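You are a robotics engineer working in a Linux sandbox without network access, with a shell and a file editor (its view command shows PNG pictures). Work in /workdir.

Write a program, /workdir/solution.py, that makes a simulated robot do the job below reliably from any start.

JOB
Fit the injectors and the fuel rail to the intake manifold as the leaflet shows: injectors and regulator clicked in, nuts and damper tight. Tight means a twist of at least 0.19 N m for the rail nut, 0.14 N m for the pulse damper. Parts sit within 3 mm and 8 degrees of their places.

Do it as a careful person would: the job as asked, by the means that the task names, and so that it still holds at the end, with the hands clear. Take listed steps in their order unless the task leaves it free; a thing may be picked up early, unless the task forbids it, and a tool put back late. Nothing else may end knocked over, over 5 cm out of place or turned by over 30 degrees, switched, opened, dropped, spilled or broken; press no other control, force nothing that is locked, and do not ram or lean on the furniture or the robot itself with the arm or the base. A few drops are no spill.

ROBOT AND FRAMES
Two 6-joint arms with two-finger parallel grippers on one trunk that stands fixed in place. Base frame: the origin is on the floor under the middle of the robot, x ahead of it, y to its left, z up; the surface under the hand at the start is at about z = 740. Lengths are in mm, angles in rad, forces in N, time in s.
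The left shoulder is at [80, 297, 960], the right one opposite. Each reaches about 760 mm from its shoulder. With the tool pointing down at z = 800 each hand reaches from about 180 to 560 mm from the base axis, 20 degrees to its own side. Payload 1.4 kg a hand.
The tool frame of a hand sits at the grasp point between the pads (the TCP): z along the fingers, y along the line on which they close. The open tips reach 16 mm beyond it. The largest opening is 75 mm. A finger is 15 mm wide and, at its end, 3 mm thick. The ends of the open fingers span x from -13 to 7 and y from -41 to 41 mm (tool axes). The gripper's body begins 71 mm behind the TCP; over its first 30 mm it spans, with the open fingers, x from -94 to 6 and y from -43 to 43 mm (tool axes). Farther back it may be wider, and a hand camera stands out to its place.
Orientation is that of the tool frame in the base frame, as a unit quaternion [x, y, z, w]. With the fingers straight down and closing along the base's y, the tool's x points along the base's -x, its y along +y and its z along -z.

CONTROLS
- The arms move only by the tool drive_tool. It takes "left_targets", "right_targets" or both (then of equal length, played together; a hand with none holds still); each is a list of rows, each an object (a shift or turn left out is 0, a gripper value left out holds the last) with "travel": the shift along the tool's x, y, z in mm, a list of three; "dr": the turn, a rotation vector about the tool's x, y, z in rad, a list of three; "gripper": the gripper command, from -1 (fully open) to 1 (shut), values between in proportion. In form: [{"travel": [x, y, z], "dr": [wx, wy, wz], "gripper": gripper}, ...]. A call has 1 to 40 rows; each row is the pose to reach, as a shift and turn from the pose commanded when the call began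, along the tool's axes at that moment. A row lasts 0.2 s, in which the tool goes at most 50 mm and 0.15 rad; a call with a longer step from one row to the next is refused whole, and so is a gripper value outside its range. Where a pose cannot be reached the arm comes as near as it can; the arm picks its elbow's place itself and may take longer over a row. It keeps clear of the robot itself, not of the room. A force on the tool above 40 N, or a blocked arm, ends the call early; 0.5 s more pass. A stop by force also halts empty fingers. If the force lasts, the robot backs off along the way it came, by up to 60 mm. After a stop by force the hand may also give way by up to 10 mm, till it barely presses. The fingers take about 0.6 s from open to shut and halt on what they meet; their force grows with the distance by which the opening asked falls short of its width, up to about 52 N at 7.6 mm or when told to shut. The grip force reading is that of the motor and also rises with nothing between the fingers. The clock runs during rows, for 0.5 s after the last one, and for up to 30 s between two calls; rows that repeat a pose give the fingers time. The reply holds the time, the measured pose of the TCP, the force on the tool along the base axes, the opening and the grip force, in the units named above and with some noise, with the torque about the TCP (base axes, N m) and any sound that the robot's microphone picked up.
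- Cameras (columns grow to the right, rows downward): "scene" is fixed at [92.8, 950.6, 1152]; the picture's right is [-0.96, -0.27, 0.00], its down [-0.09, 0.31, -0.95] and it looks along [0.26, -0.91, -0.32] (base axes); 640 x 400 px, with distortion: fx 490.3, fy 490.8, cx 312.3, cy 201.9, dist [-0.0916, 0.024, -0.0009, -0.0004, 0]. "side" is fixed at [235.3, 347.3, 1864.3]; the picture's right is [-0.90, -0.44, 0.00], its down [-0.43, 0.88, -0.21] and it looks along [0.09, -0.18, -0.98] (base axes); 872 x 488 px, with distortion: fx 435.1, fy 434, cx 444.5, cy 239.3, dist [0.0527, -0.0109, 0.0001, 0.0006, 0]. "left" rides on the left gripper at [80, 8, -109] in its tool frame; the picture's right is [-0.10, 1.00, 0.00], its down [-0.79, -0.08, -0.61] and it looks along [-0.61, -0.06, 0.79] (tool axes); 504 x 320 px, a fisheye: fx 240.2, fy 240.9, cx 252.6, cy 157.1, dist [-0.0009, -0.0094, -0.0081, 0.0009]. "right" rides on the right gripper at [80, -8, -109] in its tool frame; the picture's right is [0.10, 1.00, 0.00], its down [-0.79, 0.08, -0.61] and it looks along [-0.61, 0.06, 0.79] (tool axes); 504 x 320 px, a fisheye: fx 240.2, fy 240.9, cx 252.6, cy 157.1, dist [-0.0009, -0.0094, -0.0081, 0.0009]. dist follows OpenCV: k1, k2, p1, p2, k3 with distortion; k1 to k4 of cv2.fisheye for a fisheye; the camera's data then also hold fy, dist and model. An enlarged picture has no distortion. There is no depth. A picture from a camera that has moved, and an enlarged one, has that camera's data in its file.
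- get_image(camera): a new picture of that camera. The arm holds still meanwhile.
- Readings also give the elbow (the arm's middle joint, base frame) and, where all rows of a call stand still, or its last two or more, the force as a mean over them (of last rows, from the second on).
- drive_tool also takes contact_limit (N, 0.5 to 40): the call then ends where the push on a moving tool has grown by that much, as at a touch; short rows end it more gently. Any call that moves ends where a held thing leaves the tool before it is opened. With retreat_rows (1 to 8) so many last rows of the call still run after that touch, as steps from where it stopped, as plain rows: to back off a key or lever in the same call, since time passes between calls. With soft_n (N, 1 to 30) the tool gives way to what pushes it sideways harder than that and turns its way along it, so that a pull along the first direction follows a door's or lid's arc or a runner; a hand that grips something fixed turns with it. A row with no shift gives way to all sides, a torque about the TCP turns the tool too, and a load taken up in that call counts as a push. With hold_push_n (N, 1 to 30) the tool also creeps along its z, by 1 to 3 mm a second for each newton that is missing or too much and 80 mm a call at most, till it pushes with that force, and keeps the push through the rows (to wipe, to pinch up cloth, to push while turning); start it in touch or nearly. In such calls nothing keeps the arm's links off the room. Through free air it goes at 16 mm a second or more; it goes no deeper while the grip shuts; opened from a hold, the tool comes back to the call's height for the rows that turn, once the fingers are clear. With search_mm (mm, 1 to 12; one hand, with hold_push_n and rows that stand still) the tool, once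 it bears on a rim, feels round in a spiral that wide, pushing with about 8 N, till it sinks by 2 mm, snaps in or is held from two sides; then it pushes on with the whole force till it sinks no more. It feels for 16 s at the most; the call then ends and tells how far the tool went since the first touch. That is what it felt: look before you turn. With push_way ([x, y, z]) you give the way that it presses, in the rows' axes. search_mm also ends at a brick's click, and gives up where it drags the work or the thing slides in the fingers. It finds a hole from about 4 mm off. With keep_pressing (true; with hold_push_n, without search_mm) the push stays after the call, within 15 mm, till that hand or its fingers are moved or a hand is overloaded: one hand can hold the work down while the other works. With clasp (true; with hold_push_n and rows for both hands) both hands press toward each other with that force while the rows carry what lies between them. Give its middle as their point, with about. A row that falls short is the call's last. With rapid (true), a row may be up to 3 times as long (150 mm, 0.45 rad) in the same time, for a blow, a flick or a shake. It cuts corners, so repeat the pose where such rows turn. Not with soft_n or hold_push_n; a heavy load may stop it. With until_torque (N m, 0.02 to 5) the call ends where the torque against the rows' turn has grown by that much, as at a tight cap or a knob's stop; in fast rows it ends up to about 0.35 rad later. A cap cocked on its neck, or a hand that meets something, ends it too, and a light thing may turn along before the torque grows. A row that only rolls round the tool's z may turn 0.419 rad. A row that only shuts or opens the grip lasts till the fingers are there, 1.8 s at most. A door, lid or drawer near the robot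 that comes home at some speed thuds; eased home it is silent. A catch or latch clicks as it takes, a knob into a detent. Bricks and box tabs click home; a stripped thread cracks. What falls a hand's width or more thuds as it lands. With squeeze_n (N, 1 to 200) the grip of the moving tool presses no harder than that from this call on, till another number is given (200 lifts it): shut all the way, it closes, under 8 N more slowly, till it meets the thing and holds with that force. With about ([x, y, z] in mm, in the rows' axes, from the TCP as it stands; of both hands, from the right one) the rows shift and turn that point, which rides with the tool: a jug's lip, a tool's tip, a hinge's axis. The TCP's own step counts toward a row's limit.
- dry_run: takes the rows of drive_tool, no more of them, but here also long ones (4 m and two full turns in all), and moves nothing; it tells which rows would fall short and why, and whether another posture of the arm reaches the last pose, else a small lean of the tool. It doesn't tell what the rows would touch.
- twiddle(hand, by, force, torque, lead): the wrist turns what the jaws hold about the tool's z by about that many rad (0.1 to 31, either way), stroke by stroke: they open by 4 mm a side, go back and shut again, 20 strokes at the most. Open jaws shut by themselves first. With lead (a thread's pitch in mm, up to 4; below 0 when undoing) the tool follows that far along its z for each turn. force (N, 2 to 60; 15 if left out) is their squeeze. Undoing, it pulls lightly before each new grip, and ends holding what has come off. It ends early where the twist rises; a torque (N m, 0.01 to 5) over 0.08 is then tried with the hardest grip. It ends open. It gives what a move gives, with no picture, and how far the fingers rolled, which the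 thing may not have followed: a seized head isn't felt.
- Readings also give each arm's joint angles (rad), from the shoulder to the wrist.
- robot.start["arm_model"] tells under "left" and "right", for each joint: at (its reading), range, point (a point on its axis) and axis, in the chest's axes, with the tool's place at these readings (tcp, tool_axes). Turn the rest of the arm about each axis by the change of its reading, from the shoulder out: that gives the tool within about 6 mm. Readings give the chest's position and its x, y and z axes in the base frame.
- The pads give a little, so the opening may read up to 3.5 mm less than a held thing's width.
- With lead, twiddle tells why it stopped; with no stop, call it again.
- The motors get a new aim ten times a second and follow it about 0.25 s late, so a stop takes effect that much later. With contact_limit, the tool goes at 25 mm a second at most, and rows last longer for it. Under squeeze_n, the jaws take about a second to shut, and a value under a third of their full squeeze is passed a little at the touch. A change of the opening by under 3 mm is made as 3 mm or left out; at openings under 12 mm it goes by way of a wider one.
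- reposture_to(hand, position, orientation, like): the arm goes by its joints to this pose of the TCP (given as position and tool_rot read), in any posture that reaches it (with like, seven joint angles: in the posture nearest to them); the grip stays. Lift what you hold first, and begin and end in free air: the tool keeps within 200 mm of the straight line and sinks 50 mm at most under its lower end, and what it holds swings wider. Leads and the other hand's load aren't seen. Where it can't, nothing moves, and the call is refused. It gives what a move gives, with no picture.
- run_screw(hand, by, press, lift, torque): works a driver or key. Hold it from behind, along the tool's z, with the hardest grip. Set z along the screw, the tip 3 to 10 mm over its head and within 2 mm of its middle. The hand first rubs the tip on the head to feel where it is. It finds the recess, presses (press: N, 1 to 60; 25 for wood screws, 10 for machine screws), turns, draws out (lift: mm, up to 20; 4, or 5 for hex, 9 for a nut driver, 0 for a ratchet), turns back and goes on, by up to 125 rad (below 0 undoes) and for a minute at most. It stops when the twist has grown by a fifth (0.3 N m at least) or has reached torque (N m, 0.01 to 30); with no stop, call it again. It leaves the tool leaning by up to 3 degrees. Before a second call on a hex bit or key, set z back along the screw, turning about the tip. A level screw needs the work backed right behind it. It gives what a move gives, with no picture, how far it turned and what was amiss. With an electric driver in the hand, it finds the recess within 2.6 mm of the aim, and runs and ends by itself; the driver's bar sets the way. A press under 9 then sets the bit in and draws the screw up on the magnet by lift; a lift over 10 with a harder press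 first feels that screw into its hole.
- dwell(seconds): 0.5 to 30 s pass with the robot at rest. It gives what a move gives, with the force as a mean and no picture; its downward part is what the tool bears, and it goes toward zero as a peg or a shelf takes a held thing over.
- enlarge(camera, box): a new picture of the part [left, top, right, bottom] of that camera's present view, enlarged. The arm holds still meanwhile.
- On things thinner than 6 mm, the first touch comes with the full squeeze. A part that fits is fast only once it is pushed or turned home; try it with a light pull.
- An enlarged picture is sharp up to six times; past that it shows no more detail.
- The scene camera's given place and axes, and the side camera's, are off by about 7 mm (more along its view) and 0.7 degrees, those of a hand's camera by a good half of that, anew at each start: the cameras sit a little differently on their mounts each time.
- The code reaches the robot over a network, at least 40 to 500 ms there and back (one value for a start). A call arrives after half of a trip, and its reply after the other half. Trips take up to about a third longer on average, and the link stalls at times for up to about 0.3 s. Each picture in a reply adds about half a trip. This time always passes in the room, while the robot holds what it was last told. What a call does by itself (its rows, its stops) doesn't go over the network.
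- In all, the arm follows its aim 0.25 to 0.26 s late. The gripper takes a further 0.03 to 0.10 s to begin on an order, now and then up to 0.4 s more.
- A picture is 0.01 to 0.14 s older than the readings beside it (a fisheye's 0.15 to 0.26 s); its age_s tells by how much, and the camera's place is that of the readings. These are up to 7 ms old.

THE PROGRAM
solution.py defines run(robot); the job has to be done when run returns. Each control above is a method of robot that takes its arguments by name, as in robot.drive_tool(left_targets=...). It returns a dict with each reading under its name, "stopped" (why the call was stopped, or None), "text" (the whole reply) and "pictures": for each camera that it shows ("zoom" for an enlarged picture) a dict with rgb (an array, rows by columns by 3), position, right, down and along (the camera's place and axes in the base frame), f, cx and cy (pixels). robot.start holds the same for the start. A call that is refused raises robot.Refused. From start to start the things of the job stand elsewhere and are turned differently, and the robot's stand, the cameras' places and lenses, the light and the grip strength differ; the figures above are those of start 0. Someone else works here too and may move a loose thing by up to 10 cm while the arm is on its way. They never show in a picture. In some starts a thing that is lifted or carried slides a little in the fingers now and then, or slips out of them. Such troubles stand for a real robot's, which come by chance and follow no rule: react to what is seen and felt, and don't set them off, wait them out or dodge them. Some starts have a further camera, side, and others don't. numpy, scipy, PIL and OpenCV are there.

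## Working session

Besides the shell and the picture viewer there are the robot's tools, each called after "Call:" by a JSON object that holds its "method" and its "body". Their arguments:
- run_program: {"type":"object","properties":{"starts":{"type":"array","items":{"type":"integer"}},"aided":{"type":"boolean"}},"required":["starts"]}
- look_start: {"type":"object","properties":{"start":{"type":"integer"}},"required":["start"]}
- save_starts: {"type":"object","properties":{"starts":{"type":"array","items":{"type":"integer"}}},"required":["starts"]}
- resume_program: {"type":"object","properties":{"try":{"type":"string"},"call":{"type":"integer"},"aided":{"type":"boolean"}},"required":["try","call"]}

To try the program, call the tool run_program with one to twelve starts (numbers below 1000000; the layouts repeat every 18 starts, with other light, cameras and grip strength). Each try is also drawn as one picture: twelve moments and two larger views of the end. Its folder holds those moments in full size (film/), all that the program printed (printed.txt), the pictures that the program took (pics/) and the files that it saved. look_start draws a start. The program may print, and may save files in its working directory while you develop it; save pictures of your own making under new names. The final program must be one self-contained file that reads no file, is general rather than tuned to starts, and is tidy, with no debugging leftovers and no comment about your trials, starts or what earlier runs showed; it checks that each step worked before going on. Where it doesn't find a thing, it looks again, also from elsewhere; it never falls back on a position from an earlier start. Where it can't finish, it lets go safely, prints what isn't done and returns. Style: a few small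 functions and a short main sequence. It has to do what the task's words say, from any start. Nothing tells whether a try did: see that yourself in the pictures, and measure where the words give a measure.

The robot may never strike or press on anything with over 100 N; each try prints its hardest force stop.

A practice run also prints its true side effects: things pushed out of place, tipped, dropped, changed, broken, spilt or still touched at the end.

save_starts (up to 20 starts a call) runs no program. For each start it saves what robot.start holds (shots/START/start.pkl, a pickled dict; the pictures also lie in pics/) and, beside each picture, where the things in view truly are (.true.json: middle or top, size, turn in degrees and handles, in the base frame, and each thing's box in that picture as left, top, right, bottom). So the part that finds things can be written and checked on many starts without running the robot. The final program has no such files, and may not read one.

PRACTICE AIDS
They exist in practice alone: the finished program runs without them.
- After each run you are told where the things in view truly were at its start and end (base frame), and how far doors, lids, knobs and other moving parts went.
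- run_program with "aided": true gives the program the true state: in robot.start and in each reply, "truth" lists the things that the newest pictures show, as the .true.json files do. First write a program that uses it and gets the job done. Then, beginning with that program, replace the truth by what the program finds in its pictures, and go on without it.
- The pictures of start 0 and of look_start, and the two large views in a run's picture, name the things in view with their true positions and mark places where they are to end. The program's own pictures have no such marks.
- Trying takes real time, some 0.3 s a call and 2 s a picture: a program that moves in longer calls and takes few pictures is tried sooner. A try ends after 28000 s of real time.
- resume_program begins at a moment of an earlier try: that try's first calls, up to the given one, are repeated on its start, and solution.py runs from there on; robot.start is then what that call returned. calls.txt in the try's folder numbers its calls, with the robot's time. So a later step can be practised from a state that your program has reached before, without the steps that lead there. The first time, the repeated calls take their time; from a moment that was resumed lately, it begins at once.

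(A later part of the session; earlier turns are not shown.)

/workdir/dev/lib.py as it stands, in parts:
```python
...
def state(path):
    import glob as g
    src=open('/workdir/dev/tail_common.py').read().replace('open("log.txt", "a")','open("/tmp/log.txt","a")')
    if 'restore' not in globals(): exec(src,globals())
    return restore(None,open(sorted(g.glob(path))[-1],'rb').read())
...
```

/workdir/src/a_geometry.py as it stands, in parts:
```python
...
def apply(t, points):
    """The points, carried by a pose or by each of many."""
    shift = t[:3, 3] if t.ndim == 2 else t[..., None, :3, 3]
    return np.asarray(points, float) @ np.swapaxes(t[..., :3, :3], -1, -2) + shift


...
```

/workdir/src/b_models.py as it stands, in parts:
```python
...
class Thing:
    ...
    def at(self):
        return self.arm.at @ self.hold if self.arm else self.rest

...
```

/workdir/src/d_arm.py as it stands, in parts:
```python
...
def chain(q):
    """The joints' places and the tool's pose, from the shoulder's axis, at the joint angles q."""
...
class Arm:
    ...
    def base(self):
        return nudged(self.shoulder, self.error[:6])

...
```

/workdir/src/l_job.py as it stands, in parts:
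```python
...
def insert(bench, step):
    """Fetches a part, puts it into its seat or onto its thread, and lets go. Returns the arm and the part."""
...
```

Call:
{"method": "run_program", "body": {"starts": [41,48,49,50,51,38], "aided": true}}

```text
start 41: the program ran to its end; ended at 3021 s after 2252 calls; force stops 1, the hardest at 40 N; side effects: none; picture: runs/048_start41/film.png
truly, at the start (base frame, mm): injector seal middle [340.0, 348.0, 772.0], turned -90.0 degrees; injector seal middle [364.0, 316.0, 772.0], turned -90.0 degrees; injector seal middle [340.0, 284.0, 772.0], turned -90.0 degrees; injector seal middle [364.0, 252.0, 772.0], turned -90.0 degrees; rail spacer middle [342.0, -255.0, 783.0], turned -90.0 degrees; rail spacer middle [342.0, -305.0, 783.0], turned -90.0 degrees; fuel rail middle [358.0, 6.0, 768.0], turned 85.0 degrees; fuel injector middle [578.0, 412.0, 749.0], turned -104.0 degrees; fuel injector middle [328.0, 391.0, 749.0], turned -98.0 degrees; fuel injector middle [491.0, 177.0, 755.0], turned 76.0 degrees; fuel injector middle [595.0, 276.0, 749.0], turned -11.0 degrees; rail nut middle [402.0, -255.0, 771.0], turned -90.0 degrees; rail nut middle [402.0, -305.0, 771.0], turned -90.0 degrees; pressure regulator middle [431.0, -411.0, 758.0], turned -174.0 degrees; pulse damper middle [371.0, -348.0, 781.0], turned -90.0 degrees; rail rest middle [285.0, 4.0, 754.0], turned -81.0 degrees
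truly, at the end (base frame, mm): injector seal middle [425.0, -132.0, 789.0], turned -161.0 degrees; injector seal middle [425.0, 44.0, 789.0], turned 71.0 degrees; injector seal middle [425.0, -44.0, 789.0], turned -67.0 degrees; injector seal middle [425.0, 132.0, 789.0], turned 65.0 degrees; rail spacer middle [451.0, -89.0, 855.0], turned -135.0 degrees; rail spacer middle [452.0, 88.0, 855.0], turned 12.0 degrees; fuel rail middle [440.0, 0.0, 867.0], turned -90.0 degrees; fuel injector middle [416.0, 44.0, 816.0], turned -93.0 degrees; fuel injector middle [416.0, -132.0, 816.0], turned -90.0 degrees; fuel injector middle [416.0, -44.0, 816.0], turned -89.0 degrees; fuel injector middle [416.0, 132.0, 816.0], turned -89.0 degrees; rail nut middle [451.0, -88.0, 883.0], turned -47.0 degrees; rail nut middle [451.0, 88.0, 883.0], turned -95.0 degrees; pressure regulator middle [425.0, -167.0, 902.0], turned -89.0 degrees; pulse damper middle [336.0, -404.0, 755.0], turned -146.0 degrees; yellow nut driver middle [466.0, -326.0, 809.0], turned -88.0 degrees
Trouble: the right arm falls short.
Trouble: there is no room to grip the regulator so.
Trouble: the regulator has been shifted.
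Trouble: the right arm was stopped on its way.
Trouble: the right arm falls short.
Trouble: the right arm was stopped on its way.
Trouble: the left arm falls short.
Trouble: the left arm falls short.
Trouble: the right arm was stopped on its way.
Trouble: the right hand did not get the damper.
Trouble: the right hand did not get the damper.
Trouble: the right arm falls short.

start 48: the program ran to its end; ended at 3253 s after 2385 calls; force stops 0; side effects: none; picture: runs/048_start48/film.png
truly, at the start (base frame, mm): injector seal middle [413.0, 492.0, 772.0], turned -98.0 degrees; injector seal middle [432.0, 457.0, 772.0], turned -98.0 degrees; injector seal middle [404.0, 428.0, 772.0], turned -98.0 degrees; injector seal middle [423.0, 393.0, 772.0], turned -98.0 degrees; rail spacer middle [419.0, -180.0, 783.0], turned -88.0 degrees; rail spacer middle [421.0, -230.0, 783.0], turned -88.0 degrees; fuel rail middle [359.0, 100.0, 777.0], turned -91.0 degrees; fuel injector middle [296.0, 469.0, 749.0], turned -139.0 degrees; fuel injector middle [431.0, 131.0, 753.0], turned 176.0 degrees; fuel injector middle [307.0, 357.0, 749.0], turned 139.0 degrees; fuel injector middle [300.0, 283.0, 749.0], turned 18.0 degrees; rail nut middle [479.0, -178.0, 771.0], turned -88.0 degrees; rail nut middle [481.0, -228.0, 771.0], turned -88.0 degrees; pressure regulator middle [361.0, -78.0, 757.0], turned -161.0 degrees; pulse damper middle [452.0, -272.0, 781.0], turned -88.0 degrees; fittings board middle [495.0, -222.0, 753.0], turned -88.0 degrees
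truly, at the end (base frame, mm): injector seal middle [475.0, 144.0, 789.0], turned -144.0 degrees; injector seal middle [475.0, -32.0, 789.0], turned -174.0 degrees; injector seal middle [475.0, 232.0, 789.0], turned 58.0 degrees; injector seal middle [475.0, 56.0, 789.0], turned 40.0 degrees; rail spacer middle [502.0, 12.0, 855.0], turned -72.0 degrees; rail spacer middle [502.0, 188.0, 855.0], turned -44.0 degrees; fuel rail middle [490.0, 99.0, 867.0], turned -90.0 degrees; fuel injector middle [466.0, 56.0, 816.0], turned -89.0 degrees; fuel injector middle [466.0, -32.0, 816.0], turned -89.0 degrees; fuel injector middle [466.0, 232.0, 816.0], turned -91.0 degrees; fuel injector middle [466.0, 144.0, 816.0], turned -90.0 degrees; rail nut middle [501.0, 12.0, 883.0], turned -129.0 degrees; rail nut middle [501.0, 188.0, 883.0], turned 23.0 degrees; pressure regulator middle [475.0, -68.0, 902.0], turned -90.0 degrees; pulse damper middle [476.0, 259.0, 896.0], turned 43.0 degrees; injector rack middle [490.0, 432.0, 753.0], turned -98.0 degrees
Trouble: the right arm falls short.
Trouble: the injector is not where it was.
Trouble: the nut does not come to rest over its place.
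Trouble: the damper does not go into its seat.

start 49: the program ran to its end; ended at 3191 s after 2074 calls; force stops 0; side effects: fr rail on the floor; picture: runs/048_start49/film.png
truly, at the start (base frame, mm): injector seal middle [440.0, 298.0, 772.0], turned -90.0 degrees; injector seal middle [464.0, 266.0, 772.0], turned -90.0 degrees; injector seal middle [440.0, 234.0, 772.0], turned -90.0 degrees; injector seal middle [464.0, 202.0, 772.0], turned -90.0 degrees; rail spacer middle [442.0, -377.0, 783.0], turned -73.0 degrees; rail spacer middle [457.0, -424.0, 783.0], turned -73.0 degrees; fuel rail middle [387.0, -70.0, 777.0], turned -96.0 degrees; fuel injector middle [354.0, 262.0, 749.0], turned -76.0 degrees; fuel injector middle [725.0, 234.0, 749.0], turned -91.0 degrees; fuel injector middle [475.0, 15.0, 753.0], turned -160.0 degrees; fuel injector middle [642.0, 163.0, 751.0], turned 67.0 degrees; rail nut middle [499.0, -359.0, 771.0], turned -73.0 degrees; rail nut middle [514.0, -406.0, 771.0], turned -73.0 degrees; pressure regulator middle [579.0, -276.0, 758.0], turned 92.0 degrees; pulse damper middle [498.0, -456.0, 781.0], turned -73.0 degrees; number three inlet cap middle [483.0, 510.0, 762.0], turned -90.0 degrees
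truly, at the end (base frame, mm): injector seal middle [525.0, -182.0, 789.0], turned -126.0 degrees; injector seal middle [525.0, -94.0, 789.0], turned -167.0 degrees; injector seal middle [525.0, 82.0, 789.0], turned -91.0 degrees; injector seal middle [525.0, -6.0, 789.0], turned 39.0 degrees; rail spacer middle [551.0, 39.0, 855.0], turned -19.0 degrees; rail spacer middle [551.0, -138.0, 855.0], turned -23.0 degrees; fuel rail middle [292.0, -45.0, 25.0], turned 63.0 degrees; fuel injector middle [516.0, -6.0, 816.0], turned -90.0 degrees; fuel injector middle [516.0, 82.0, 816.0], turned -88.0 degrees; fuel injector middle [516.0, -182.0, 816.0], turned -90.0 degrees; fuel injector middle [516.0, -94.0, 816.0], turned -89.0 degrees; rail nut middle [499.0, -359.0, 771.0], turned -73.0 degrees; rail nut middle [514.0, -406.0, 771.0], turned -73.0 degrees; pressure regulator middle [579.0, -276.0, 758.0], turned 92.0 degrees; pulse damper middle [498.0, -456.0, 781.0], turned -73.0 degrees; number three inlet cap middle [483.0, 510.0, 762.0], turned -90.0 degrees
Trouble: the left arm was stopped on its way.
Trouble: the spacer is not where it was.
Trouble: the spacer is out of reach.
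Trouble: the spacer is out of reach.
Trouble: the spacer is out of reach.
Trouble: the spacer is out of reach.
Trouble: the spacer is out of reach.
Trouble: the spacer is out of reach.
Trouble: the spacer cannot be brought to its place as it lies.
Trouble: the rail is not where it was.
Trouble: the left arm falls short.
Trouble: the left arm falls short.
Trouble: the left arm falls short.
Trouble: the left arm falls short.
Trouble: the left arm falls short.
Trouble: the left arm falls short.
Trouble: the left arm falls short.
Trouble: the left arm falls short.

start 50: the program ran to its end; ended at 1649 s after 928 calls; force stops 0; side effects: none; picture: runs/048_start50/film.png
truly, at the start (base frame, mm): injector seal middle [390.0, 348.0, 772.0], turned -90.0 degrees; injector seal middle [414.0, 316.0, 772.0], turned -90.0 degrees; injector seal middle [390.0, 284.0, 772.0], turned -90.0 degrees; injector seal middle [414.0, 252.0, 772.0], turned -90.0 degrees; rail spacer middle [474.0, -314.0, 783.0], turned -75.0 degrees; rail spacer middle [487.0, -363.0, 783.0], turned -75.0 degrees; fuel rail middle [386.0, -10.0, 777.0], turned -82.0 degrees; fuel injector middle [453.0, 414.0, 749.0], turned -72.0 degrees; fuel injector middle [633.0, 204.0, 753.0], turned 7.0 degrees; fuel injector middle [315.0, 321.0, 749.0], turned -97.0 degrees; fuel injector middle [592.0, 255.0, 749.0], turned 145.0 degrees; rail nut middle [532.0, -299.0, 771.0], turned -75.0 degrees; rail nut middle [545.0, -347.0, 771.0], turned -75.0 degrees; pressure regulator middle [625.0, -219.0, 763.0], turned -108.0 degrees; pulse damper middle [527.0, -396.0, 781.0], turned -75.0 degrees; fittings board middle [558.0, -339.0, 753.0], turned -75.0 degrees
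truly, at the end (base frame, mm): injector seal middle [476.0, -132.0, 789.0], turned -70.0 degrees; injector seal middle [475.0, -44.0, 789.0], turned -89.0 degrees; injector seal middle [475.0, 132.0, 789.0], turned 65.0 degrees; injector seal middle [475.0, 44.0, 789.0], turned -134.0 degrees; rail spacer middle [474.0, -314.0, 783.0], turned -75.0 degrees; rail spacer middle [487.0, -363.0, 783.0], turned -75.0 degrees; fuel rail middle [386.0, -10.0, 777.0], turned -82.0 degrees; fuel injector middle [311.0, -73.0, 749.0], turned -179.0 degrees; fuel injector middle [321.0, -164.0, 749.0], turned 30.0 degrees; fuel injector middle [314.0, 258.0, 749.0], turned -179.0 degrees; fuel injector middle [592.0, 255.0, 749.0], turned 145.0 degrees; rail nut middle [532.0, -299.0, 771.0], turned -75.0 degrees; rail nut middle [545.0, -347.0, 771.0], turned -75.0 degrees; pressure regulator middle [625.0, -219.0, 763.0], turned -108.0 degrees; pulse damper middle [527.0, -396.0, 781.0], turned -75.0 degrees; number three inlet cap middle [433.0, 560.0, 762.0], turned -90.0 degrees
Trouble: the injector is not where it was.
Trouble: the right arm falls short.
Trouble: the injector is not where it was.
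Trouble: a move of the left arm was refused: row 1 steps farther than a row can; nothing moved.
Trouble: the injector is not where it was.
Trouble: the left arm falls short.
Trouble: the injector is not where it was.
Trouble: the left arm falls short.
Trouble: the injector is not where it was.

start 51: the program ran to its end; ended at 2069 s after 1396 calls; force stops 0; side effects: none; picture: runs/048_start51/film.png
truly, at the start (base frame, mm): injector seal middle [475.0, 329.0, 772.0], turned -92.0 degrees; injector seal middle [498.0, 296.0, 772.0], turned -92.0 degrees; injector seal middle [473.0, 265.0, 772.0], turned -92.0 degrees; injector seal middle [496.0, 232.0, 772.0], turned -92.0 degrees; rail spacer middle [382.0, -319.0, 783.0], turned -89.0 degrees; rail spacer middle [382.0, -369.0, 783.0], turned -89.0 degrees; fuel rail middle [316.0, -72.0, 777.0], turned 93.0 degrees; fuel injector middle [447.0, 416.0, 749.0], turned 113.0 degrees; fuel injector middle [478.0, 161.0, 749.0], turned -106.0 degrees; fuel injector middle [417.0, 12.0, 750.0], turned -158.0 degrees; fuel injector middle [357.0, 289.0, 749.0], turned -135.0 degrees; rail nut middle [442.0, -318.0, 771.0], turned -89.0 degrees; rail nut middle [442.0, -368.0, 771.0], turned -89.0 degrees; pressure regulator middle [401.0, -477.0, 758.0], turned 35.0 degrees; pulse damper middle [413.0, -412.0, 781.0], turned -89.0 degrees; rail rest middle [334.0, -85.0, 754.0], turned -99.0 degrees
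truly, at the end (base frame, mm): injector seal middle [475.0, -6.0, 789.0], turned -159.0 degrees; injector seal middle [475.0, -94.0, 789.0], turned -149.0 degrees; injector seal middle [475.0, 82.0, 789.0], turned 73.0 degrees; injector seal middle [475.0, -182.0, 789.0], turned -140.0 degrees; rail spacer middle [501.0, -139.0, 855.0], turned -15.0 degrees; rail spacer middle [502.0, 38.0, 855.0], turned -82.0 degrees; fuel rail middle [489.0, -50.0, 867.0], turned -90.0 degrees; fuel injector middle [466.0, -6.0, 816.0], turned -90.0 degrees; fuel injector middle [466.0, -94.0, 816.0], turned -89.0 degrees; fuel injector middle [466.0, -182.0, 816.0], turned -89.0 degrees; fuel injector middle [466.0, 82.0, 816.0], turned -90.0 degrees; rail nut middle [501.0, -138.0, 883.0], turned -121.0 degrees; rail nut middle [501.0, 38.0, 883.0], turned -55.0 degrees; pressure regulator middle [401.0, -477.0, 758.0], turned 35.0 degrees; pulse damper middle [413.0, -412.0, 781.0], turned -89.0 degrees; fittings board middle [457.0, -363.0, 753.0], turned -89.0 degrees
Trouble: the seal is not where it was.
Trouble: the right arm was stopped on its way.
Trouble: the right arm was stopped on its way.
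Trouble: the right arm was stopped on its way.
Trouble: the right arm was stopped on its way.
Trouble: the right arm was stopped on its way.
Trouble: the right arm was stopped on its way.
Trouble: the right arm was stopped on its way.
Trouble: the right arm was stopped on its way.
Trouble: the right arm was stopped on its way.

start 38: the program ran to its end; ended at 3355 s after 2559 calls; force stops 0; side effects: none; picture: runs/048_start38/film.png
truly, at the start (base frame, mm): injector seal middle [490.0, 398.0, 772.0], turned -90.0 degrees; injector seal middle [514.0, 366.0, 772.0], turned -90.0 degrees; injector seal middle [490.0, 334.0, 772.0], turned -90.0 degrees; injector seal middle [514.0, 302.0, 772.0], turned -90.0 degrees; rail spacer middle [492.0, -224.0, 783.0], turned -90.0 degrees; rail spacer middle [492.0, -274.0, 783.0], turned -90.0 degrees; fuel rail middle [451.0, 80.0, 777.0], turned -95.0 degrees; fuel injector middle [666.0, 481.0, 749.0], turned 76.0 degrees; fuel injector middle [802.0, 445.0, 749.0], turned -67.0 degrees; fuel injector middle [528.0, 233.0, 760.0], turned 72.0 degrees; fuel injector middle [427.0, 424.0, 749.0], turned -8.0 degrees; rail nut middle [552.0, -224.0, 771.0], turned -90.0 degrees; rail nut middle [552.0, -274.0, 771.0], turned -90.0 degrees; pressure regulator middle [413.0, -177.0, 758.0], turned -179.0 degrees; pulse damper middle [522.0, -317.0, 781.0], turned -90.0 degrees; rail rest middle [437.0, 81.0, 754.0], turned -95.0 degrees
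truly, at the end (base frame, mm): injector seal middle [575.0, -82.0, 789.0], turned -90.0 degrees; injector seal middle [575.0, 6.0, 789.0], turned -111.0 degrees; injector seal middle [575.0, 94.0, 789.0], turned -51.0 degrees; injector seal middle [575.0, 182.0, 789.0], turned -132.0 degrees; rail spacer middle [601.0, -38.0, 855.0], turned -66.0 degrees; rail spacer middle [601.0, 138.0, 855.0], turned 2.0 degrees; fuel rail middle [590.0, 50.0, 867.0], turned -90.0 degrees; fuel injector middle [566.0, 94.0, 816.0], turned -90.0 degrees; fuel injector middle [566.0, 182.0, 816.0], turned -92.0 degrees; fuel injector middle [566.0, -82.0, 816.0], turned -91.0 degrees; fuel injector middle [566.0, 6.0, 816.0], turned -89.0 degrees; rail nut middle [601.0, 138.0, 883.0], turned -38.0 degrees; rail nut middle [601.0, -38.0, 883.0], turned 6.0 degrees; pressure regulator middle [575.0, -117.0, 902.0], turned -88.0 degrees; pulse damper middle [576.0, 210.0, 896.0], turned 180.0 degrees; injector rack middle [574.0, 350.0, 753.0], turned -90.0 degrees
Trouble: the injector is not where it was.
Trouble: the injector has been shifted.
Trouble: the injector has been shifted.
Trouble: the injector has been shifted.
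Trouble: the rail is not where it was.
Trouble: the nut is not where it was.
Trouble: the right arm was stopped on its way.
Trouble: the damper does not sit in its place.
Trouble: the damper does not sit in its place.
Trouble: the damper does not sit in its place.
Trouble: the damper does not sit in its place.
Trouble: the damper does not sit in its place.
Trouble: the damper does not sit in its place.
Trouble: the damper does not sit in its place.
Trouble: the damper does not sit in its place.
Trouble: the damper does not sit in its place.
```

```bash
cd /workdir; for s in 41 48 49 50 51 38; do echo "=== $s"; grep -E "SURVEY|TROUBLE|LOOK_FOR|PUT_AWAY|SET_DOWN|PRESS_FLAT|SHOVE|GAVE|LEFT" runs/048_start$s/log.txt | cut -c1-175 | head -24; grep FITTED runs/048_start$s/log.txt | tail -1; done
```

```text
=== 41
[ 133   193] SURVEY {} [408.61  -5.33 740.  ] cpu 53s mem 326M
[ 268   288] PRESS_FLAT left
[ 483   445] TROUBLE the right arm falls short  <follow <follow_ <move <go_and_see <watch <is_seated <fit_part <carry_out <work
[1591  1462] TROUBLE there is no room to grip the regulator so  <grip <pick_up <fetch <insert <fit_part <carry_out <work
[1595  1520] SHOVE [ 414.57 -427.    732.98] 82.18035941866322 [-6.87 44.47 -0.  ] True
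[1604  1532] TROUBLE the regulator has been shifted  <shove <fetch <insert <fit_part <carry_out <work
[1608  1534] LOOK_FOR regulator [ 407.7  -382.53  732.98]
[1751  1671] TROUBLE the right arm was stopped on its way  <follow <follow_ <move <line_up <enter <insert <fit_part <carry_out <work
[1755  1672] LOOK_FOR damper [ 357.1  -323.13  970.8 ]
[1791  1706] TROUBLE the right arm falls short  <follow <follow_ <move <go_and_see <close_view <inspect <search <look_for <carry_out <work
[1795  1707] LOOK_FOR damper None
[1856  1763] TROUBLE the right arm was stopped on its way  <follow <follow_ <move <go_and_see <close_view <inspect <search <look_for <carry_out <work
[1860  1764] LOOK_FOR damper None
[1991  1867] TROUBLE the left arm falls short  <follow <follow_ <move <go_and_see <view_from_above <sweep <look_for <carry_out <work
[1995  1868] LOOK_FOR damper None
[2131  1967] TROUBLE the left arm falls short  <follow <follow_ <move <go_and_see <view_from_above <sweep <look_for <carry_out <work
[2135  1968] LOOK_FOR damper None
[2203  2024] TROUBLE the right arm was stopped on its way  <follow <follow_ <slide <grip <pick_up <fetch <insert <fit_part <carry_out <work
[2220  2035] TROUBLE the right hand did not get the damper  <grip <pick_up <fetch <insert <fit_part <carry_out <work
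[2236  2045] TROUBLE the right hand did not get the damper  <grip <pick_up <fetch <insert <fit_part <carry_out <work
[2252  2057] LEFT ['damper']
[1735  1654] FITTED regulator 2296s cpu 312s mem 326M
=== 48
[ 135   200] SURVEY {} [489.8  95.3 740. ] cpu 53s mem 328M
[ 471   441] TROUBLE the right arm falls short  <follow <follow_ <move <park <pick_up <fetch <insert <fit_part <carry_out <work
[ 495   454] SET_DOWN left [ -75. -132.    0.] z[0. 0. 1.] x[-0.71  0.71  0.  ]
[ 655   570] PRESS_FLAT right
[ 984   855] TROUBLE the injector is not where it was  <look <grip <pick_up <fetch <insert <fit_part <carry_out <work
[ 988   856] LOOK_FOR injector [322.89 354.2  749.71]
[1453  1284] TROUBLE the nut does not come to rest over its place  <line_up <enter <insert <fit_part <carry_out <work
[1717  1521] SET_DOWN right [ -90. -132.    0.] z[0. 0. 1.] x[-0.5  -0.87  0.  ]
[2037  1850] SET_DOWN right [-150. -154.    0.] z[0. 0. 1.] x[-0.87 -0.5   0.  ]
[2293  2058] TROUBLE the damper does not go into its seat  <enter <insert <fit_part <carry_out <work
[2385  2169] LEFT []
[2383  2167] FITTED damper 3243s cpu 324s mem 328M
=== 49
[ 127   190] SURVEY {'rail rest': 0} [517.32 -45.14 740.  ] cpu 51s mem 327M
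[ 442   429] SET_DOWN left [-90.   0.   0.] z[0. 0. 1.] x[-0.26  0.97  0.  ]
[ 493   466] TROUBLE the left arm was stopped on its way  <follow <follow_ <move <go_and_see <watch <line_up <enter <insert <fit_part <carry_out <work
[ 499   468] LOOK_FOR seal [ 512.41 -176.49  804.01]
[ 592   540] PRESS_FLAT right
[1025   931] TROUBLE the spacer is not where it was  <sight_load <line_up <enter <insert <fit_part <carry_out <work
[1030   933] PUT_AWAY right
[1037   949] LOOK_FOR spacer [414.97 -52.29 734.21]
[1131  1038] SHOVE [576.74 -29.55 754.27] inf None None
[1131  1038] TROUBLE the spacer is out of reach  <shove <fetch <insert <fit_part <carry_out <work
[1137  1042] LOOK_FOR spacer [576.74 -29.55 754.27]
[1163  1073] SHOVE [ 570.41 -146.3   754.17] inf None None
[1163  1073] TROUBLE the spacer is out of reach  <shove <fetch <insert <fit_part <carry_out <work
[1167  1075] LOOK_FOR spacer [ 570.41 -146.3   754.17]
[1193  1106] SHOVE [596.64  46.03 755.51] inf None None
[1193  1106] TROUBLE the spacer is out of reach  <shove <fetch <insert <fit_part <carry_out <work
[1197  1108] LOOK_FOR spacer [596.64  46.03 755.51]
[1205  1117] SHOVE [ 598.34 -138.9   754.59] inf None None
[1205  1117] TROUBLE the spacer is out of reach  <shove <fetch <insert <fit_part <carry_out <work
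[1209  1119] LOOK_FOR spacer [ 598.34 -138.9   754.59]
[1234  1146] SHOVE [ 595.84 -139.59  754.64] inf None None
[1234  1146] TROUBLE the spacer is out of reach  <shove <fetch <insert <fit_part <carry_out <work
[1238  1148] LOOK_FOR spacer [ 595.84 -139.59  754.64]
[1256  1167] SHOVE [579.94 -21.31 754.25] inf None None
[1498  1395] FITTED spacer 2305s cpu 262s mem 327M
=== 50
[ 150   198] LOOK_FOR spacer None
[ 169   209] SURVEY {} [490.68   1.63 740.  ] cpu 56s mem 327M
[ 510   482] TROUBLE the injector is not where it was  <look <grip <hand_over <fetch <insert <fit_part <carry_out <work
[ 515   485] PUT_AWAY left
[ 522   496] LOOK_FOR injector [ 335.05 -170.32  757.88]
[ 562   560] TROUBLE the right arm falls short  <follow <follow_ <move <go_and_see <view_from_above <look_for <carry_out <work
[ 593   582] TROUBLE the injector is not where it was  <look <grip <hand_over <fetch <insert <fit_part <carry_out <work
[ 598   585] PUT_AWAY left
[ 606   599] LOOK_FOR injector [324.74 244.07 750.04]
[ 608   601] TROUBLE a move of the left arm was refused: row 1 steps farther than a row can; nothing moved  <drive <follow <follow_ <move <go_and_see <view_from_above <look_fo
[ 635   623] TROUBLE the injector is not where it was  <look <grip <hand_over <fetch <insert <fit_part <carry_out <work
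[ 640   626] PUT_AWAY left
[ 649   641] LOOK_FOR injector [328.95 244.19 765.89]
[ 683   685] TROUBLE the left arm falls short  <follow <follow_ <move <go_and_see <view_from_above <look_for <carry_out <work
[ 709   707] TROUBLE the injector is not where it was  <look <grip <hand_over <fetch <insert <fit_part <carry_out <work
[ 714   710] PUT_AWAY left
[ 723   726] LOOK_FOR injector [326.85 243.91 767.61]
[ 880   932] TROUBLE the left arm falls short  <follow <follow_ <move <go_and_see <view_from_above <sweep <look_for <carry_out <work
[ 918   969] PUT_AWAY left
[ 928   986] LEFT ['injector', 'spacer', 'rail', 'nut', 'regulator', 'damper']
[ 487   460] FITTED seal 718s cpu 88s mem 327M
=== 51
[ 141   200] SURVEY {} [486.63 -47.66 740.  ] cpu 58s mem 326M
[ 292   319] TROUBLE the seal is not where it was  <look <grip <pick_up <fetch <insert <fit_part <carry_out <work
[ 296   320] LOOK_FOR seal [509.79 233.4  773.94]
[1347  1269] TROUBLE the right arm was stopped on its way  <follow <follow_ <move <grip <pick_up <fetch <insert <fit_part <carry_out <work
[1353  1274] TROUBLE the right arm was stopped on its way  <follow <follow_ <move <grip <pick_up <fetch <insert <fit_part <carry_out <work
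[1359  1279] TROUBLE the right arm was stopped on its way  <follow <follow_ <move <grip <pick_up <fetch <insert <fit_part <carry_out <work
[1365  1284] TROUBLE the right arm was stopped on its way  <follow <follow_ <move <grip <pick_up <fetch <insert <fit_part <carry_out <work
[1371  1289] TROUBLE the right arm was stopped on its way  <follow <follow_ <move <grip <pick_up <fetch <insert <fit_part <carry_out <work
[1377  1294] TROUBLE the right arm was stopped on its way  <follow <follow_ <move <grip <pick_up <fetch <insert <fit_part <carry_out <work
[1383  1298] TROUBLE the right arm was stopped on its way  <follow <follow_ <move <grip <pick_up <fetch <insert <fit_part <carry_out <work
[1389  1302] TROUBLE the right arm was stopped on its way  <follow <follow_ <move <grip <pick_up <fetch <insert <fit_part <carry_out <work
[1396  1307] LEFT ['regulator', 'damper']
[1343  1263] FITTED nut 1988s cpu 193s mem 326M
=== 38
[ 126   179] SURVEY {} [580.07  51.56 740.  ] cpu 54s mem 327M
[ 430   398] TROUBLE the injector is not where it was  <look <grip <pick_up <fetch <insert <fit_part <carry_out <work
[ 434   399] LOOK_FOR injector [523.39 236.51 758.37]
[ 680   597] SHOVE [804.14 449.03 755.06] 77.48071645243101 [-41.71 -16.9   -0.  ] True
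[ 690   604] TROUBLE the injector has been shifted  <shove <fetch <insert <fit_part <carry_out <work
[ 694   605] LOOK_FOR injector [764.42 432.15 752.35]
[ 704   618] SHOVE [788.9  428.95 751.8 ] 65.41998334297662 [-61.71 -33.04   0.  ] True
[ 713   624] TROUBLE the injector has been shifted  <shove <fetch <insert <fit_part <carry_out <work
[ 717   625] LOOK_FOR injector [730.21 397.11 750.52]
[ 727   640] SHOVE [776.92 425.52 752.41] 10.243712010825984 [-77.78  77.78   0.  ] False
[ 738   647] TROUBLE the injector has been shifted  <shove <fetch <insert <fit_part <carry_out <work
[ 742   648] LOOK_FOR injector [701.35 501.91 751.65]
[ 929   792] SET_DOWN right [-75. -22.   0.] z[0. 0. 1.] x[-0.5  -0.87  0.  ]
[1036   876] TROUBLE the rail is not where it was  <check_hold <pick_up <fetch <insert <fit_part <carry_out <work
[1040   877] LOOK_FOR rail [454.55  77.04 802.3 ]
[1233  1067] TROUBLE the nut is not where it was  <look <grip <pick_up <fetch <insert <fit_part <carry_out <work
[1237  1068] LOOK_FOR nut [ 556.25 -275.72  767.05]
[1589  1344] SET_DOWN right [-150.  -66.    0.] z[0. 0. 1.] x[1. 0. 0.]
[1599  1359] TROUBLE the right arm was stopped on its way  <follow <follow_ <slide <line_up <set_down <fetch <insert <fit_part <carry_out <work
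[1604  1363] SET_DOWN right [-150.  -66.    0.] z[0. 0. 1.] x[-1.  0.  0.]
[2030  1744] SET_DOWN right [-150.  -66.    0.] z[0. 0. 1.] x[0.71 0.71 0.  ]
[2333  2006] TROUBLE the damper does not sit in its place  <fit_part <carry_out <work
[2367  2031] TROUBLE the damper does not sit in its place  <fit_part <carry_out <work
[2394  2048] TROUBLE the damper does not sit in its place  <fit_part <carry_out <work
[2013  1730] FITTED regulator 2678s cpu 264s mem 327M
```

```bash
cd /workdir; cat dev/lg.sh; dev/lg.sh 048_start50 487 640 200; dev/lg.sh 048_start51 1340 1362 330
```

```text
#!/bin/bash
# lg.sh run from to : log lines between calls
awk -v a=$2 -v b=$3 '{n=substr($0,2,4)+0; if(n>=a&&n<=b) print}' /workdir/runs/$1/log.txt | sed -E 's/^\[ *([0-9]+) +[0-9]+\]/\1/; s/ x\[[^]]*\]//g; s/ +/ /g; s/\[ /[/g' | cut -c1-${4:-190}
487 measure 0.65 0.6s l[2.4 2.2 -0.7] r[3.1 0.1 3.6] [0.6 -132. 42.9] z[-0. -0. 1.]
487 seated True true [476.0, -132.0, 789.0] -70.0 0
487 FITTED seal 718s cpu 88s mem 327M
488 grip left injector h27 t2.10 [129.4 237.5 19.3] z[0.5 -0.86 -0.11]
492 look left injector 0.58 moved [-0.9 0.1 -1.4] [128.6 237.7 17.7] z[0.49 -0.86 -0.11]
497 look left injector 0.60 moved [-0.7 2. 2.5] [127.8 239.4 21. ] z[0.5 -0.86 -0.13]
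500 gripped l F [1.4 -0.2 0.2] gap 15.7 [141.2 215.5 17. ]
503 hold left 0.47 [-0.8 1. 0.4 0.4 1. 1.4] gap 15.7
506 hold left 0.63 [-0.1 0.7 0.6 0.5 -0.1 -1. ] gap 15.7
506 grip right injector h74 t0.30 [-43.4 77.6 270.3] z[0.1 -0.94 0.34]
510 look right injector 0.07 moved [0. 0. 0.] [-43.4 77.6 270.3] z[0.1 -0.94 0.34]
510 TROUBLE the injector is not where it was <look <grip <hand_over <fetch <insert <fit_part <carry_out <work
515 PUT_AWAY left
518 push3 l F [-3.1 2.2 4.7] gap 15.7 load [-181.5 -141.3 21.8] z[0.5 -0.87 -0.04]
522 recovered None
522 LOOK_FOR injector [335.05 -170.32 757.88]
537 inspect injector [322. -191. 751.] 0.32 [-193.1 -126.2 0.6] z[0.47 -0.88 0.01]
542 inspect injector [314. 289. 751.] 0.13 [-212.1 341.3 26.8] z[0.76 -0.64 -0.09]
545 inspect injector [435. 334. 778.] 0.05 [-94.1 347. 27. ] z[0.98 -0.16 0.07]
560 inspect injector [320. -171. 751.] 0.33 [-188.4 -143.2 2.5] z[0.51 -0.86 -0.02]
562 TROUBLE the right arm falls short <follow <follow_ <move <go_and_see <view_from_above <look_for <carry_out <work
566 recovered None
567 grip left injector h27 t1.50 [-127.8 323.8 9.4] z[-0.99 0.14 0.02]
571 look left injector 0.53 moved [2.9 1.6 1.4] [-124.9 325.5 10.9] z[-0.99 0.14 0.01]
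577 look left injector 0.56 moved [-0.4 0.2 0.5] [-125.3 325.7 11.3] z[-0.99 0.14 0.02]
582 gripped l F [0.3 0.3 -0.2] gap 15.7 [-152. 329.4 11.9]
585 hold left 0.60 [-0.1 0.4 0. -1.2 -0.1 -0.5] gap 15.7
589 hold left 0.64 [-0. 0.5 -0.1 0.1 0. 1.2] gap 15.7
589 grip right injector h74 t0.00 [-6.8 36.2 233.5] z[-0.63 -0.72 0.28]
593 look right injector 0.12 moved [0. 0. 0.] [-6.8 36.2 233.5] z[-0.63 -0.72 0.28]
593 TROUBLE the injector is not where it was <look <grip <hand_over <fetch <insert <fit_part <carry_out <work
598 PUT_AWAY left
602 push3 l F [-1.6 0.8 3.3] gap 15.7 load [-156.8 202.1 7.3] z[0. 1. 0.06]
606 recovered None
606 LOOK_FOR injector [324.74 244.07 750.04]
608 FORCE l F [18.7 -1.6 3.6] gap 29.7 [-346.3 257.6 141.4]
608 TROUBLE a move of the left arm was refused: row 1 steps farther than a row can; nothing moved <drive <follow <follow_ <move <go_and_see <view_from_above <look_for <carry_out <work
612 recovered None
612 grip left injector h27 t1.50 [3. 437.8 7.9] z[-0.95 -0.3 0.02]
616 look left injector 0.54 moved [2.9 1.5 2.1] [6.1 438.9 10.8] z[-0.96 -0.29 0. ]
620 look left injector 0.57 moved [0.1 0.2 0.3] [6.2 439.1 11.3] z[-0.96 -0.29 0. ]
624 gripped l F [-0.3 -0.1 0. ] gap 15.7 [-19.6 431.5 10.5]
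627 hold left 0.56 [-0.2 -0.5 0.1 -0.9 -0.3 -0.6] gap 15.7
630 hold left 0.63 [0.3 -0.1 0.2 0.5 -0.3 -1.6] gap 15.7
630 grip right injector h74 t0.30 [-65.3 95.5 187.7] z[-0.57 -0.8 0.19]
635 look right injector 0.15 moved [0. -0. 0.] [-65.3 95.5 187.7] z[-0.57 -0.8 0.19]
635 TROUBLE the injector is not where it was <look <grip <hand_over <fetch <insert <fit_part <carry_out <work
640 PUT_AWAY left
1343 measure 0.58 2.7s l[-0.2 -0.9 -2.4] r[0.7 -2.2 0.7] [27.1 87.6 136.9] z[-0.01 -0. 1. ]
1343 seated True true [501.0, 38.0, 883.0] -55.0 0
1343 FITTED nut 1988s cpu 193s mem 326M
1344 grip right regulator h35 t1.80 [-89.9 -414.1 22.7] z[0.56 -0.79 -0.23]
1347 !! drive_tool stopped in row 7 (right hand): the arm was blocked (forearm on something outside); the commanded pose is now the measured one {} ['the right forearm leant on something, up to 26 N', 'stops so far: 1', 'stopped in row 7 (right hand): the arm was blocked (forearm on something outside); the commanded pose is now 
1347 TROUBLE the right arm was stopped on its way <follow <follow_ <move <grip <pick_up <fetch <insert <fit_part <carry_out <work
1351 recovered None
1351 grip right regulator h35 t1.80 [-89.9 -414.1 22.7] z[0.56 -0.79 -0.23]
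1353 !! drive_tool stopped in row 3 (right hand): the arm was blocked; the commanded pose is now the measured one {} ['the right forearm leant on something, up to 39 N', 'stops so far: 2', 'stopped in row 3 (right hand): the arm was blocked; the commanded pose is now the measured one']
1353 TROUBLE the right arm was stopped on its way <follow <follow_ <move <grip <pick_up <fetch <insert <fit_part <carry_out <work
1357 recovered None
1357 grip right regulator h35 t1.80 [-89.9 -414.1 22.7] z[0.56 -0.79 -0.23]
1359 !! drive_tool stopped in row 2 (right hand): the arm was blocked (forearm on something outside); the commanded pose is now the measured one {} ['the right forearm leant on something, up to 27 N', 'stops so far: 3', 'stopped in row 2 (right hand): the arm was blocked (forearm on something outside); the commanded pose is now 
1359 TROUBLE the right arm was stopped on its way <follow <follow_ <move <grip <pick_up <fetch <insert <fit_part <carry_out <work
```

```bash
cd /workdir; ls runs/048_start50/ov | awk '$1>"0500" && $1<"0640"' | tr '\n' ' '; cd dev; python3 mont.py /tmp/a.png 3 1 ../runs/048_start50/ov/0510_look.jpg ../runs/048_start50/ov/0593_look.jpg ../runs/048_start50/ov/0635_look.jpg ../runs/048_start50/ov/0506_hold0.jpg ../runs/048_start50/ov/0589_hold0.jpg ../runs/048_start50/ov/0630_hold0.jpg 2>&1 | tail -1; cat ../mont.py
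```

```text
0503_hold0.jpg 0506_hold0.jpg 0510_look.jpg 0537_insp_injector_0.32.jpg 0542_insp_injector_0.13.jpg 0545_insp_injector_0.05.jpg 0560_insp_injector_0.33.jpg 0571_look.jpg 0577_look.jpg 0585_hold0.jpg 0589_hold0.jpg 0593_look.jpg 0616_look.jpg 0620_look.jpg 0627_hold0.jpg 0630_hold0.jpg 0635_look.jpg 
python3.13: can't open file '/workdir/dev/mont.py': [Errno 2] No such file or directory
import sys,cv2,numpy as np
def mont(files,cols,out,scale=1.0,labels=None):
    ims=[cv2.imread(f) if isinstance(f,str) else f for f in files]
    ims=[cv2.resize(i,None,fx=scale,fy=scale,interpolation=cv2.INTER_AREA if scale<1 else cv2.INTER_CUBIC) if scale!=1 else i.copy() for i in ims]
    h=max(i.shape[0] for i in ims);w=max(i.shape[1] for i in ims)
    rows=(len(ims)+cols-1)//cols
    M=np.zeros((rows*h,cols*w,3),np.uint8)
    for k,i in enumerate(ims):
        lab=labels[k] if labels else (files[k].split('/')[-1][:-4] if isinstance(files[k],str) else str(k))
        cv2.putText(i,str(lab),(3,14),0,0.5,(0,255,255),1)
        M[k//cols*h:k//cols*h+i.shape[0],k%cols*w:k%cols*w+i.shape[1]]=i
    cv2.imwrite(out,M)
if __name__=='__main__':
    mont(sys.argv[4:],int(sys.argv[2]),sys.argv[1],float(sys.argv[3]))
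```

View /workdir/runs/048_start51/film.png

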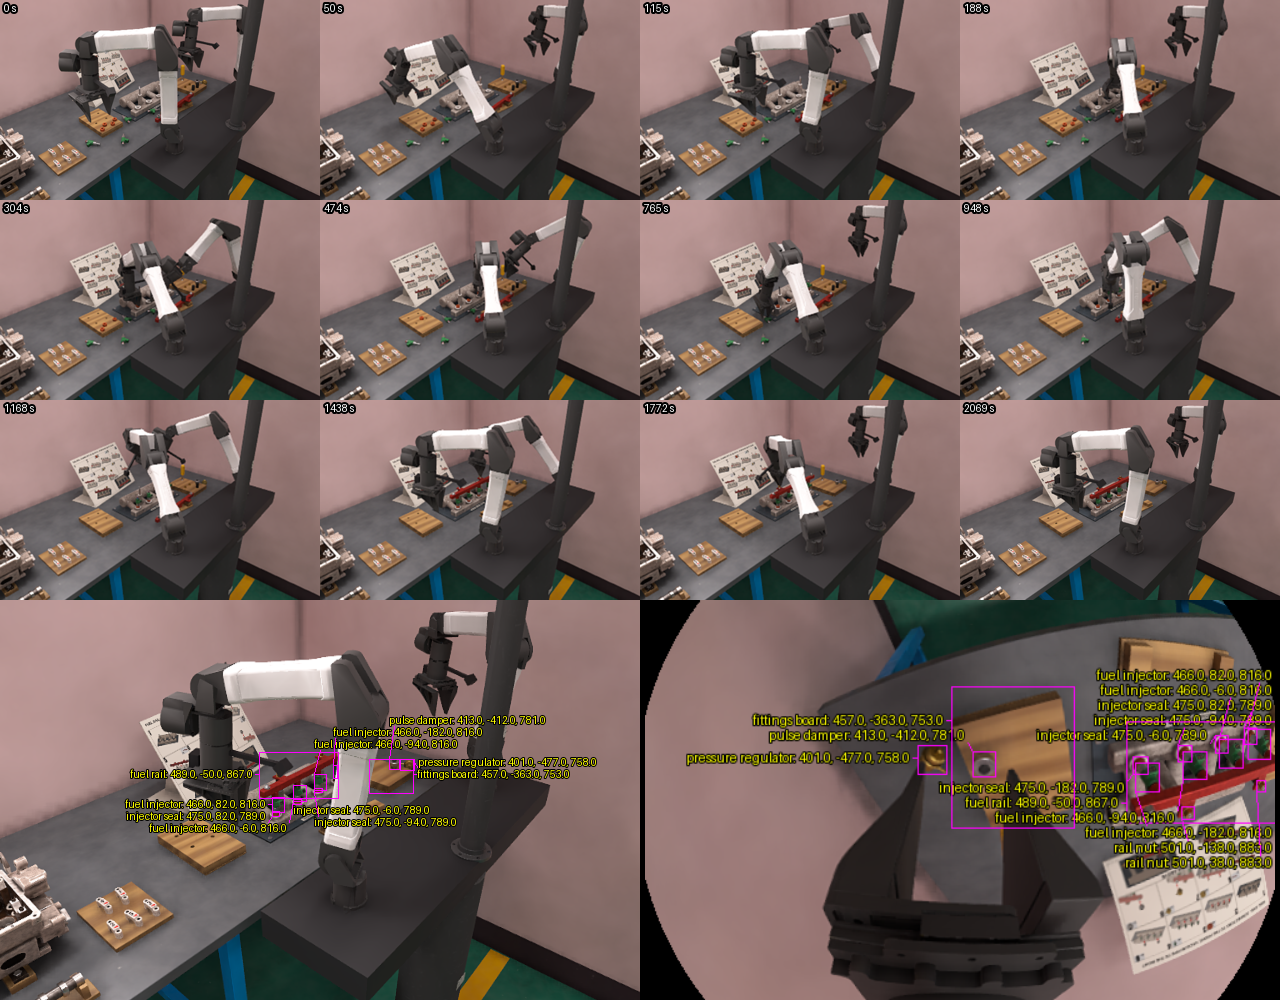

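```bash
cd /workdir; python3 mont.py /tmp/a.png 3 1 runs/048_start50/ov/0510_look.jpg runs/048_start50/ov/0593_look.jpg runs/048_start50/ov/0635_look.jpg runs/048_start50/ov/0506_hold0.jpg runs/048_start50/ov/0589_hold0.jpg runs/048_start50/ov/0630_hold0.jpg; sed -n 1344,1353p runs/048_start51/calls.txt | cut -c1-200; cat > /tmp/t.py <<'E'
import sys;sys.path.insert(0,'/workdir/dev')
from lib import *
for f in sorted(glob.glob('/workdir/runs/048_start51/st/*trouble*'))[1:5]:
    b=state(f);a=b.arms[1];j,t=chain(a.q+a.error[6:12]);print(a.q,apply(a.base(),j).round().tolist(),a.at[:3,3].round(),a.at[:3,:3].T.round(2).tolist(),a.force)
    print('  cam',(a.at@a.mount)[:3,3].round(),'motor',apply(a.at,[-126,0,-180]).round())
E
python3 /tmp/t.py; ls shots/0/pics; python3 mont.py /tmp/b.png 4 0.6 $(for i in $(seq 0 17); do ls shots/$i/pics/*scene.png; done)
```

```text
1344 1996.8 s drive_tool
1345 1997.9 s drive_tool
1346 2000.7 s drive_tool
1347 2002.7 s drive_tool
1348 2003.8 s dwell
1349 2005.0 s dwell
1350 2005.8 s drive_tool
1351 2006.9 s drive_tool
1352 2009.8 s drive_tool
1353 2010.9 s drive_tool
[-0.68  0.57  1.12  1.41 -0.32  0.42] [[183.0, -400.0, 1180.0], [376.0, -557.0, 1215.0], [382.0, -563.0, 1142.0]] [ 409. -493.  989.] [[-0.52, 0.85, 0.01], [0.79, 0.49, 0.37], [0.31, 0.2, -0.93]] [ 0.5 -0.2 -1. ]
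  cam [ 321. -448. 1092.] motor [ 419. -636. 1155.]
[-0.69  0.57  1.06  1.51 -0.32  0.39] [[182.0, -402.0, 1179.0], [372.0, -559.0, 1231.0], [376.0, -563.0, 1158.0]] [ 399. -492. 1004.] [[-0.53, 0.85, 0.02], [0.8, 0.49, 0.36], [0.29, 0.21, -0.93]] [-4.4  4.9 -1.8]
  cam [ 313. -449. 1110.] motor [ 414. -636. 1169.]
[-0.69  0.57  1.05  1.53 -0.32  0.39] [[182.0, -402.0, 1179.0], [372.0, -560.0, 1232.0], [375.0, -563.0, 1158.0]] [ 396. -490. 1006.] [[-0.53, 0.84, 0.04], [0.8, 0.49, 0.35], [0.28, 0.22, -0.93]] [-2.1  3.4 -0.7]
  cam [ 311. -448. 1112.] motor [ 413. -636. 1169.]
[-0.69  0.56  1.08  1.5  -0.32  0.38] [[180.0, -401.0, 1180.0], [371.0, -559.0, 1229.0], [375.0, -563.0, 1155.0]] [ 397. -492. 1002.] [[-0.54, 0.84, 0.02], [0.79, 0.5, 0.36], [0.29, 0.21, -0.93]] [1.  1.7 1.3]
  cam [ 310. -449. 1107.] motor [ 413. -636. 1167.]
000_left.json
000_left.png
000_left.true.json
000_right.json
000_right.png
000_right.true.json
000_scene.json
000_scene.png
000_scene.true.json
000_side.json
000_side.png
000_side.true.json
```

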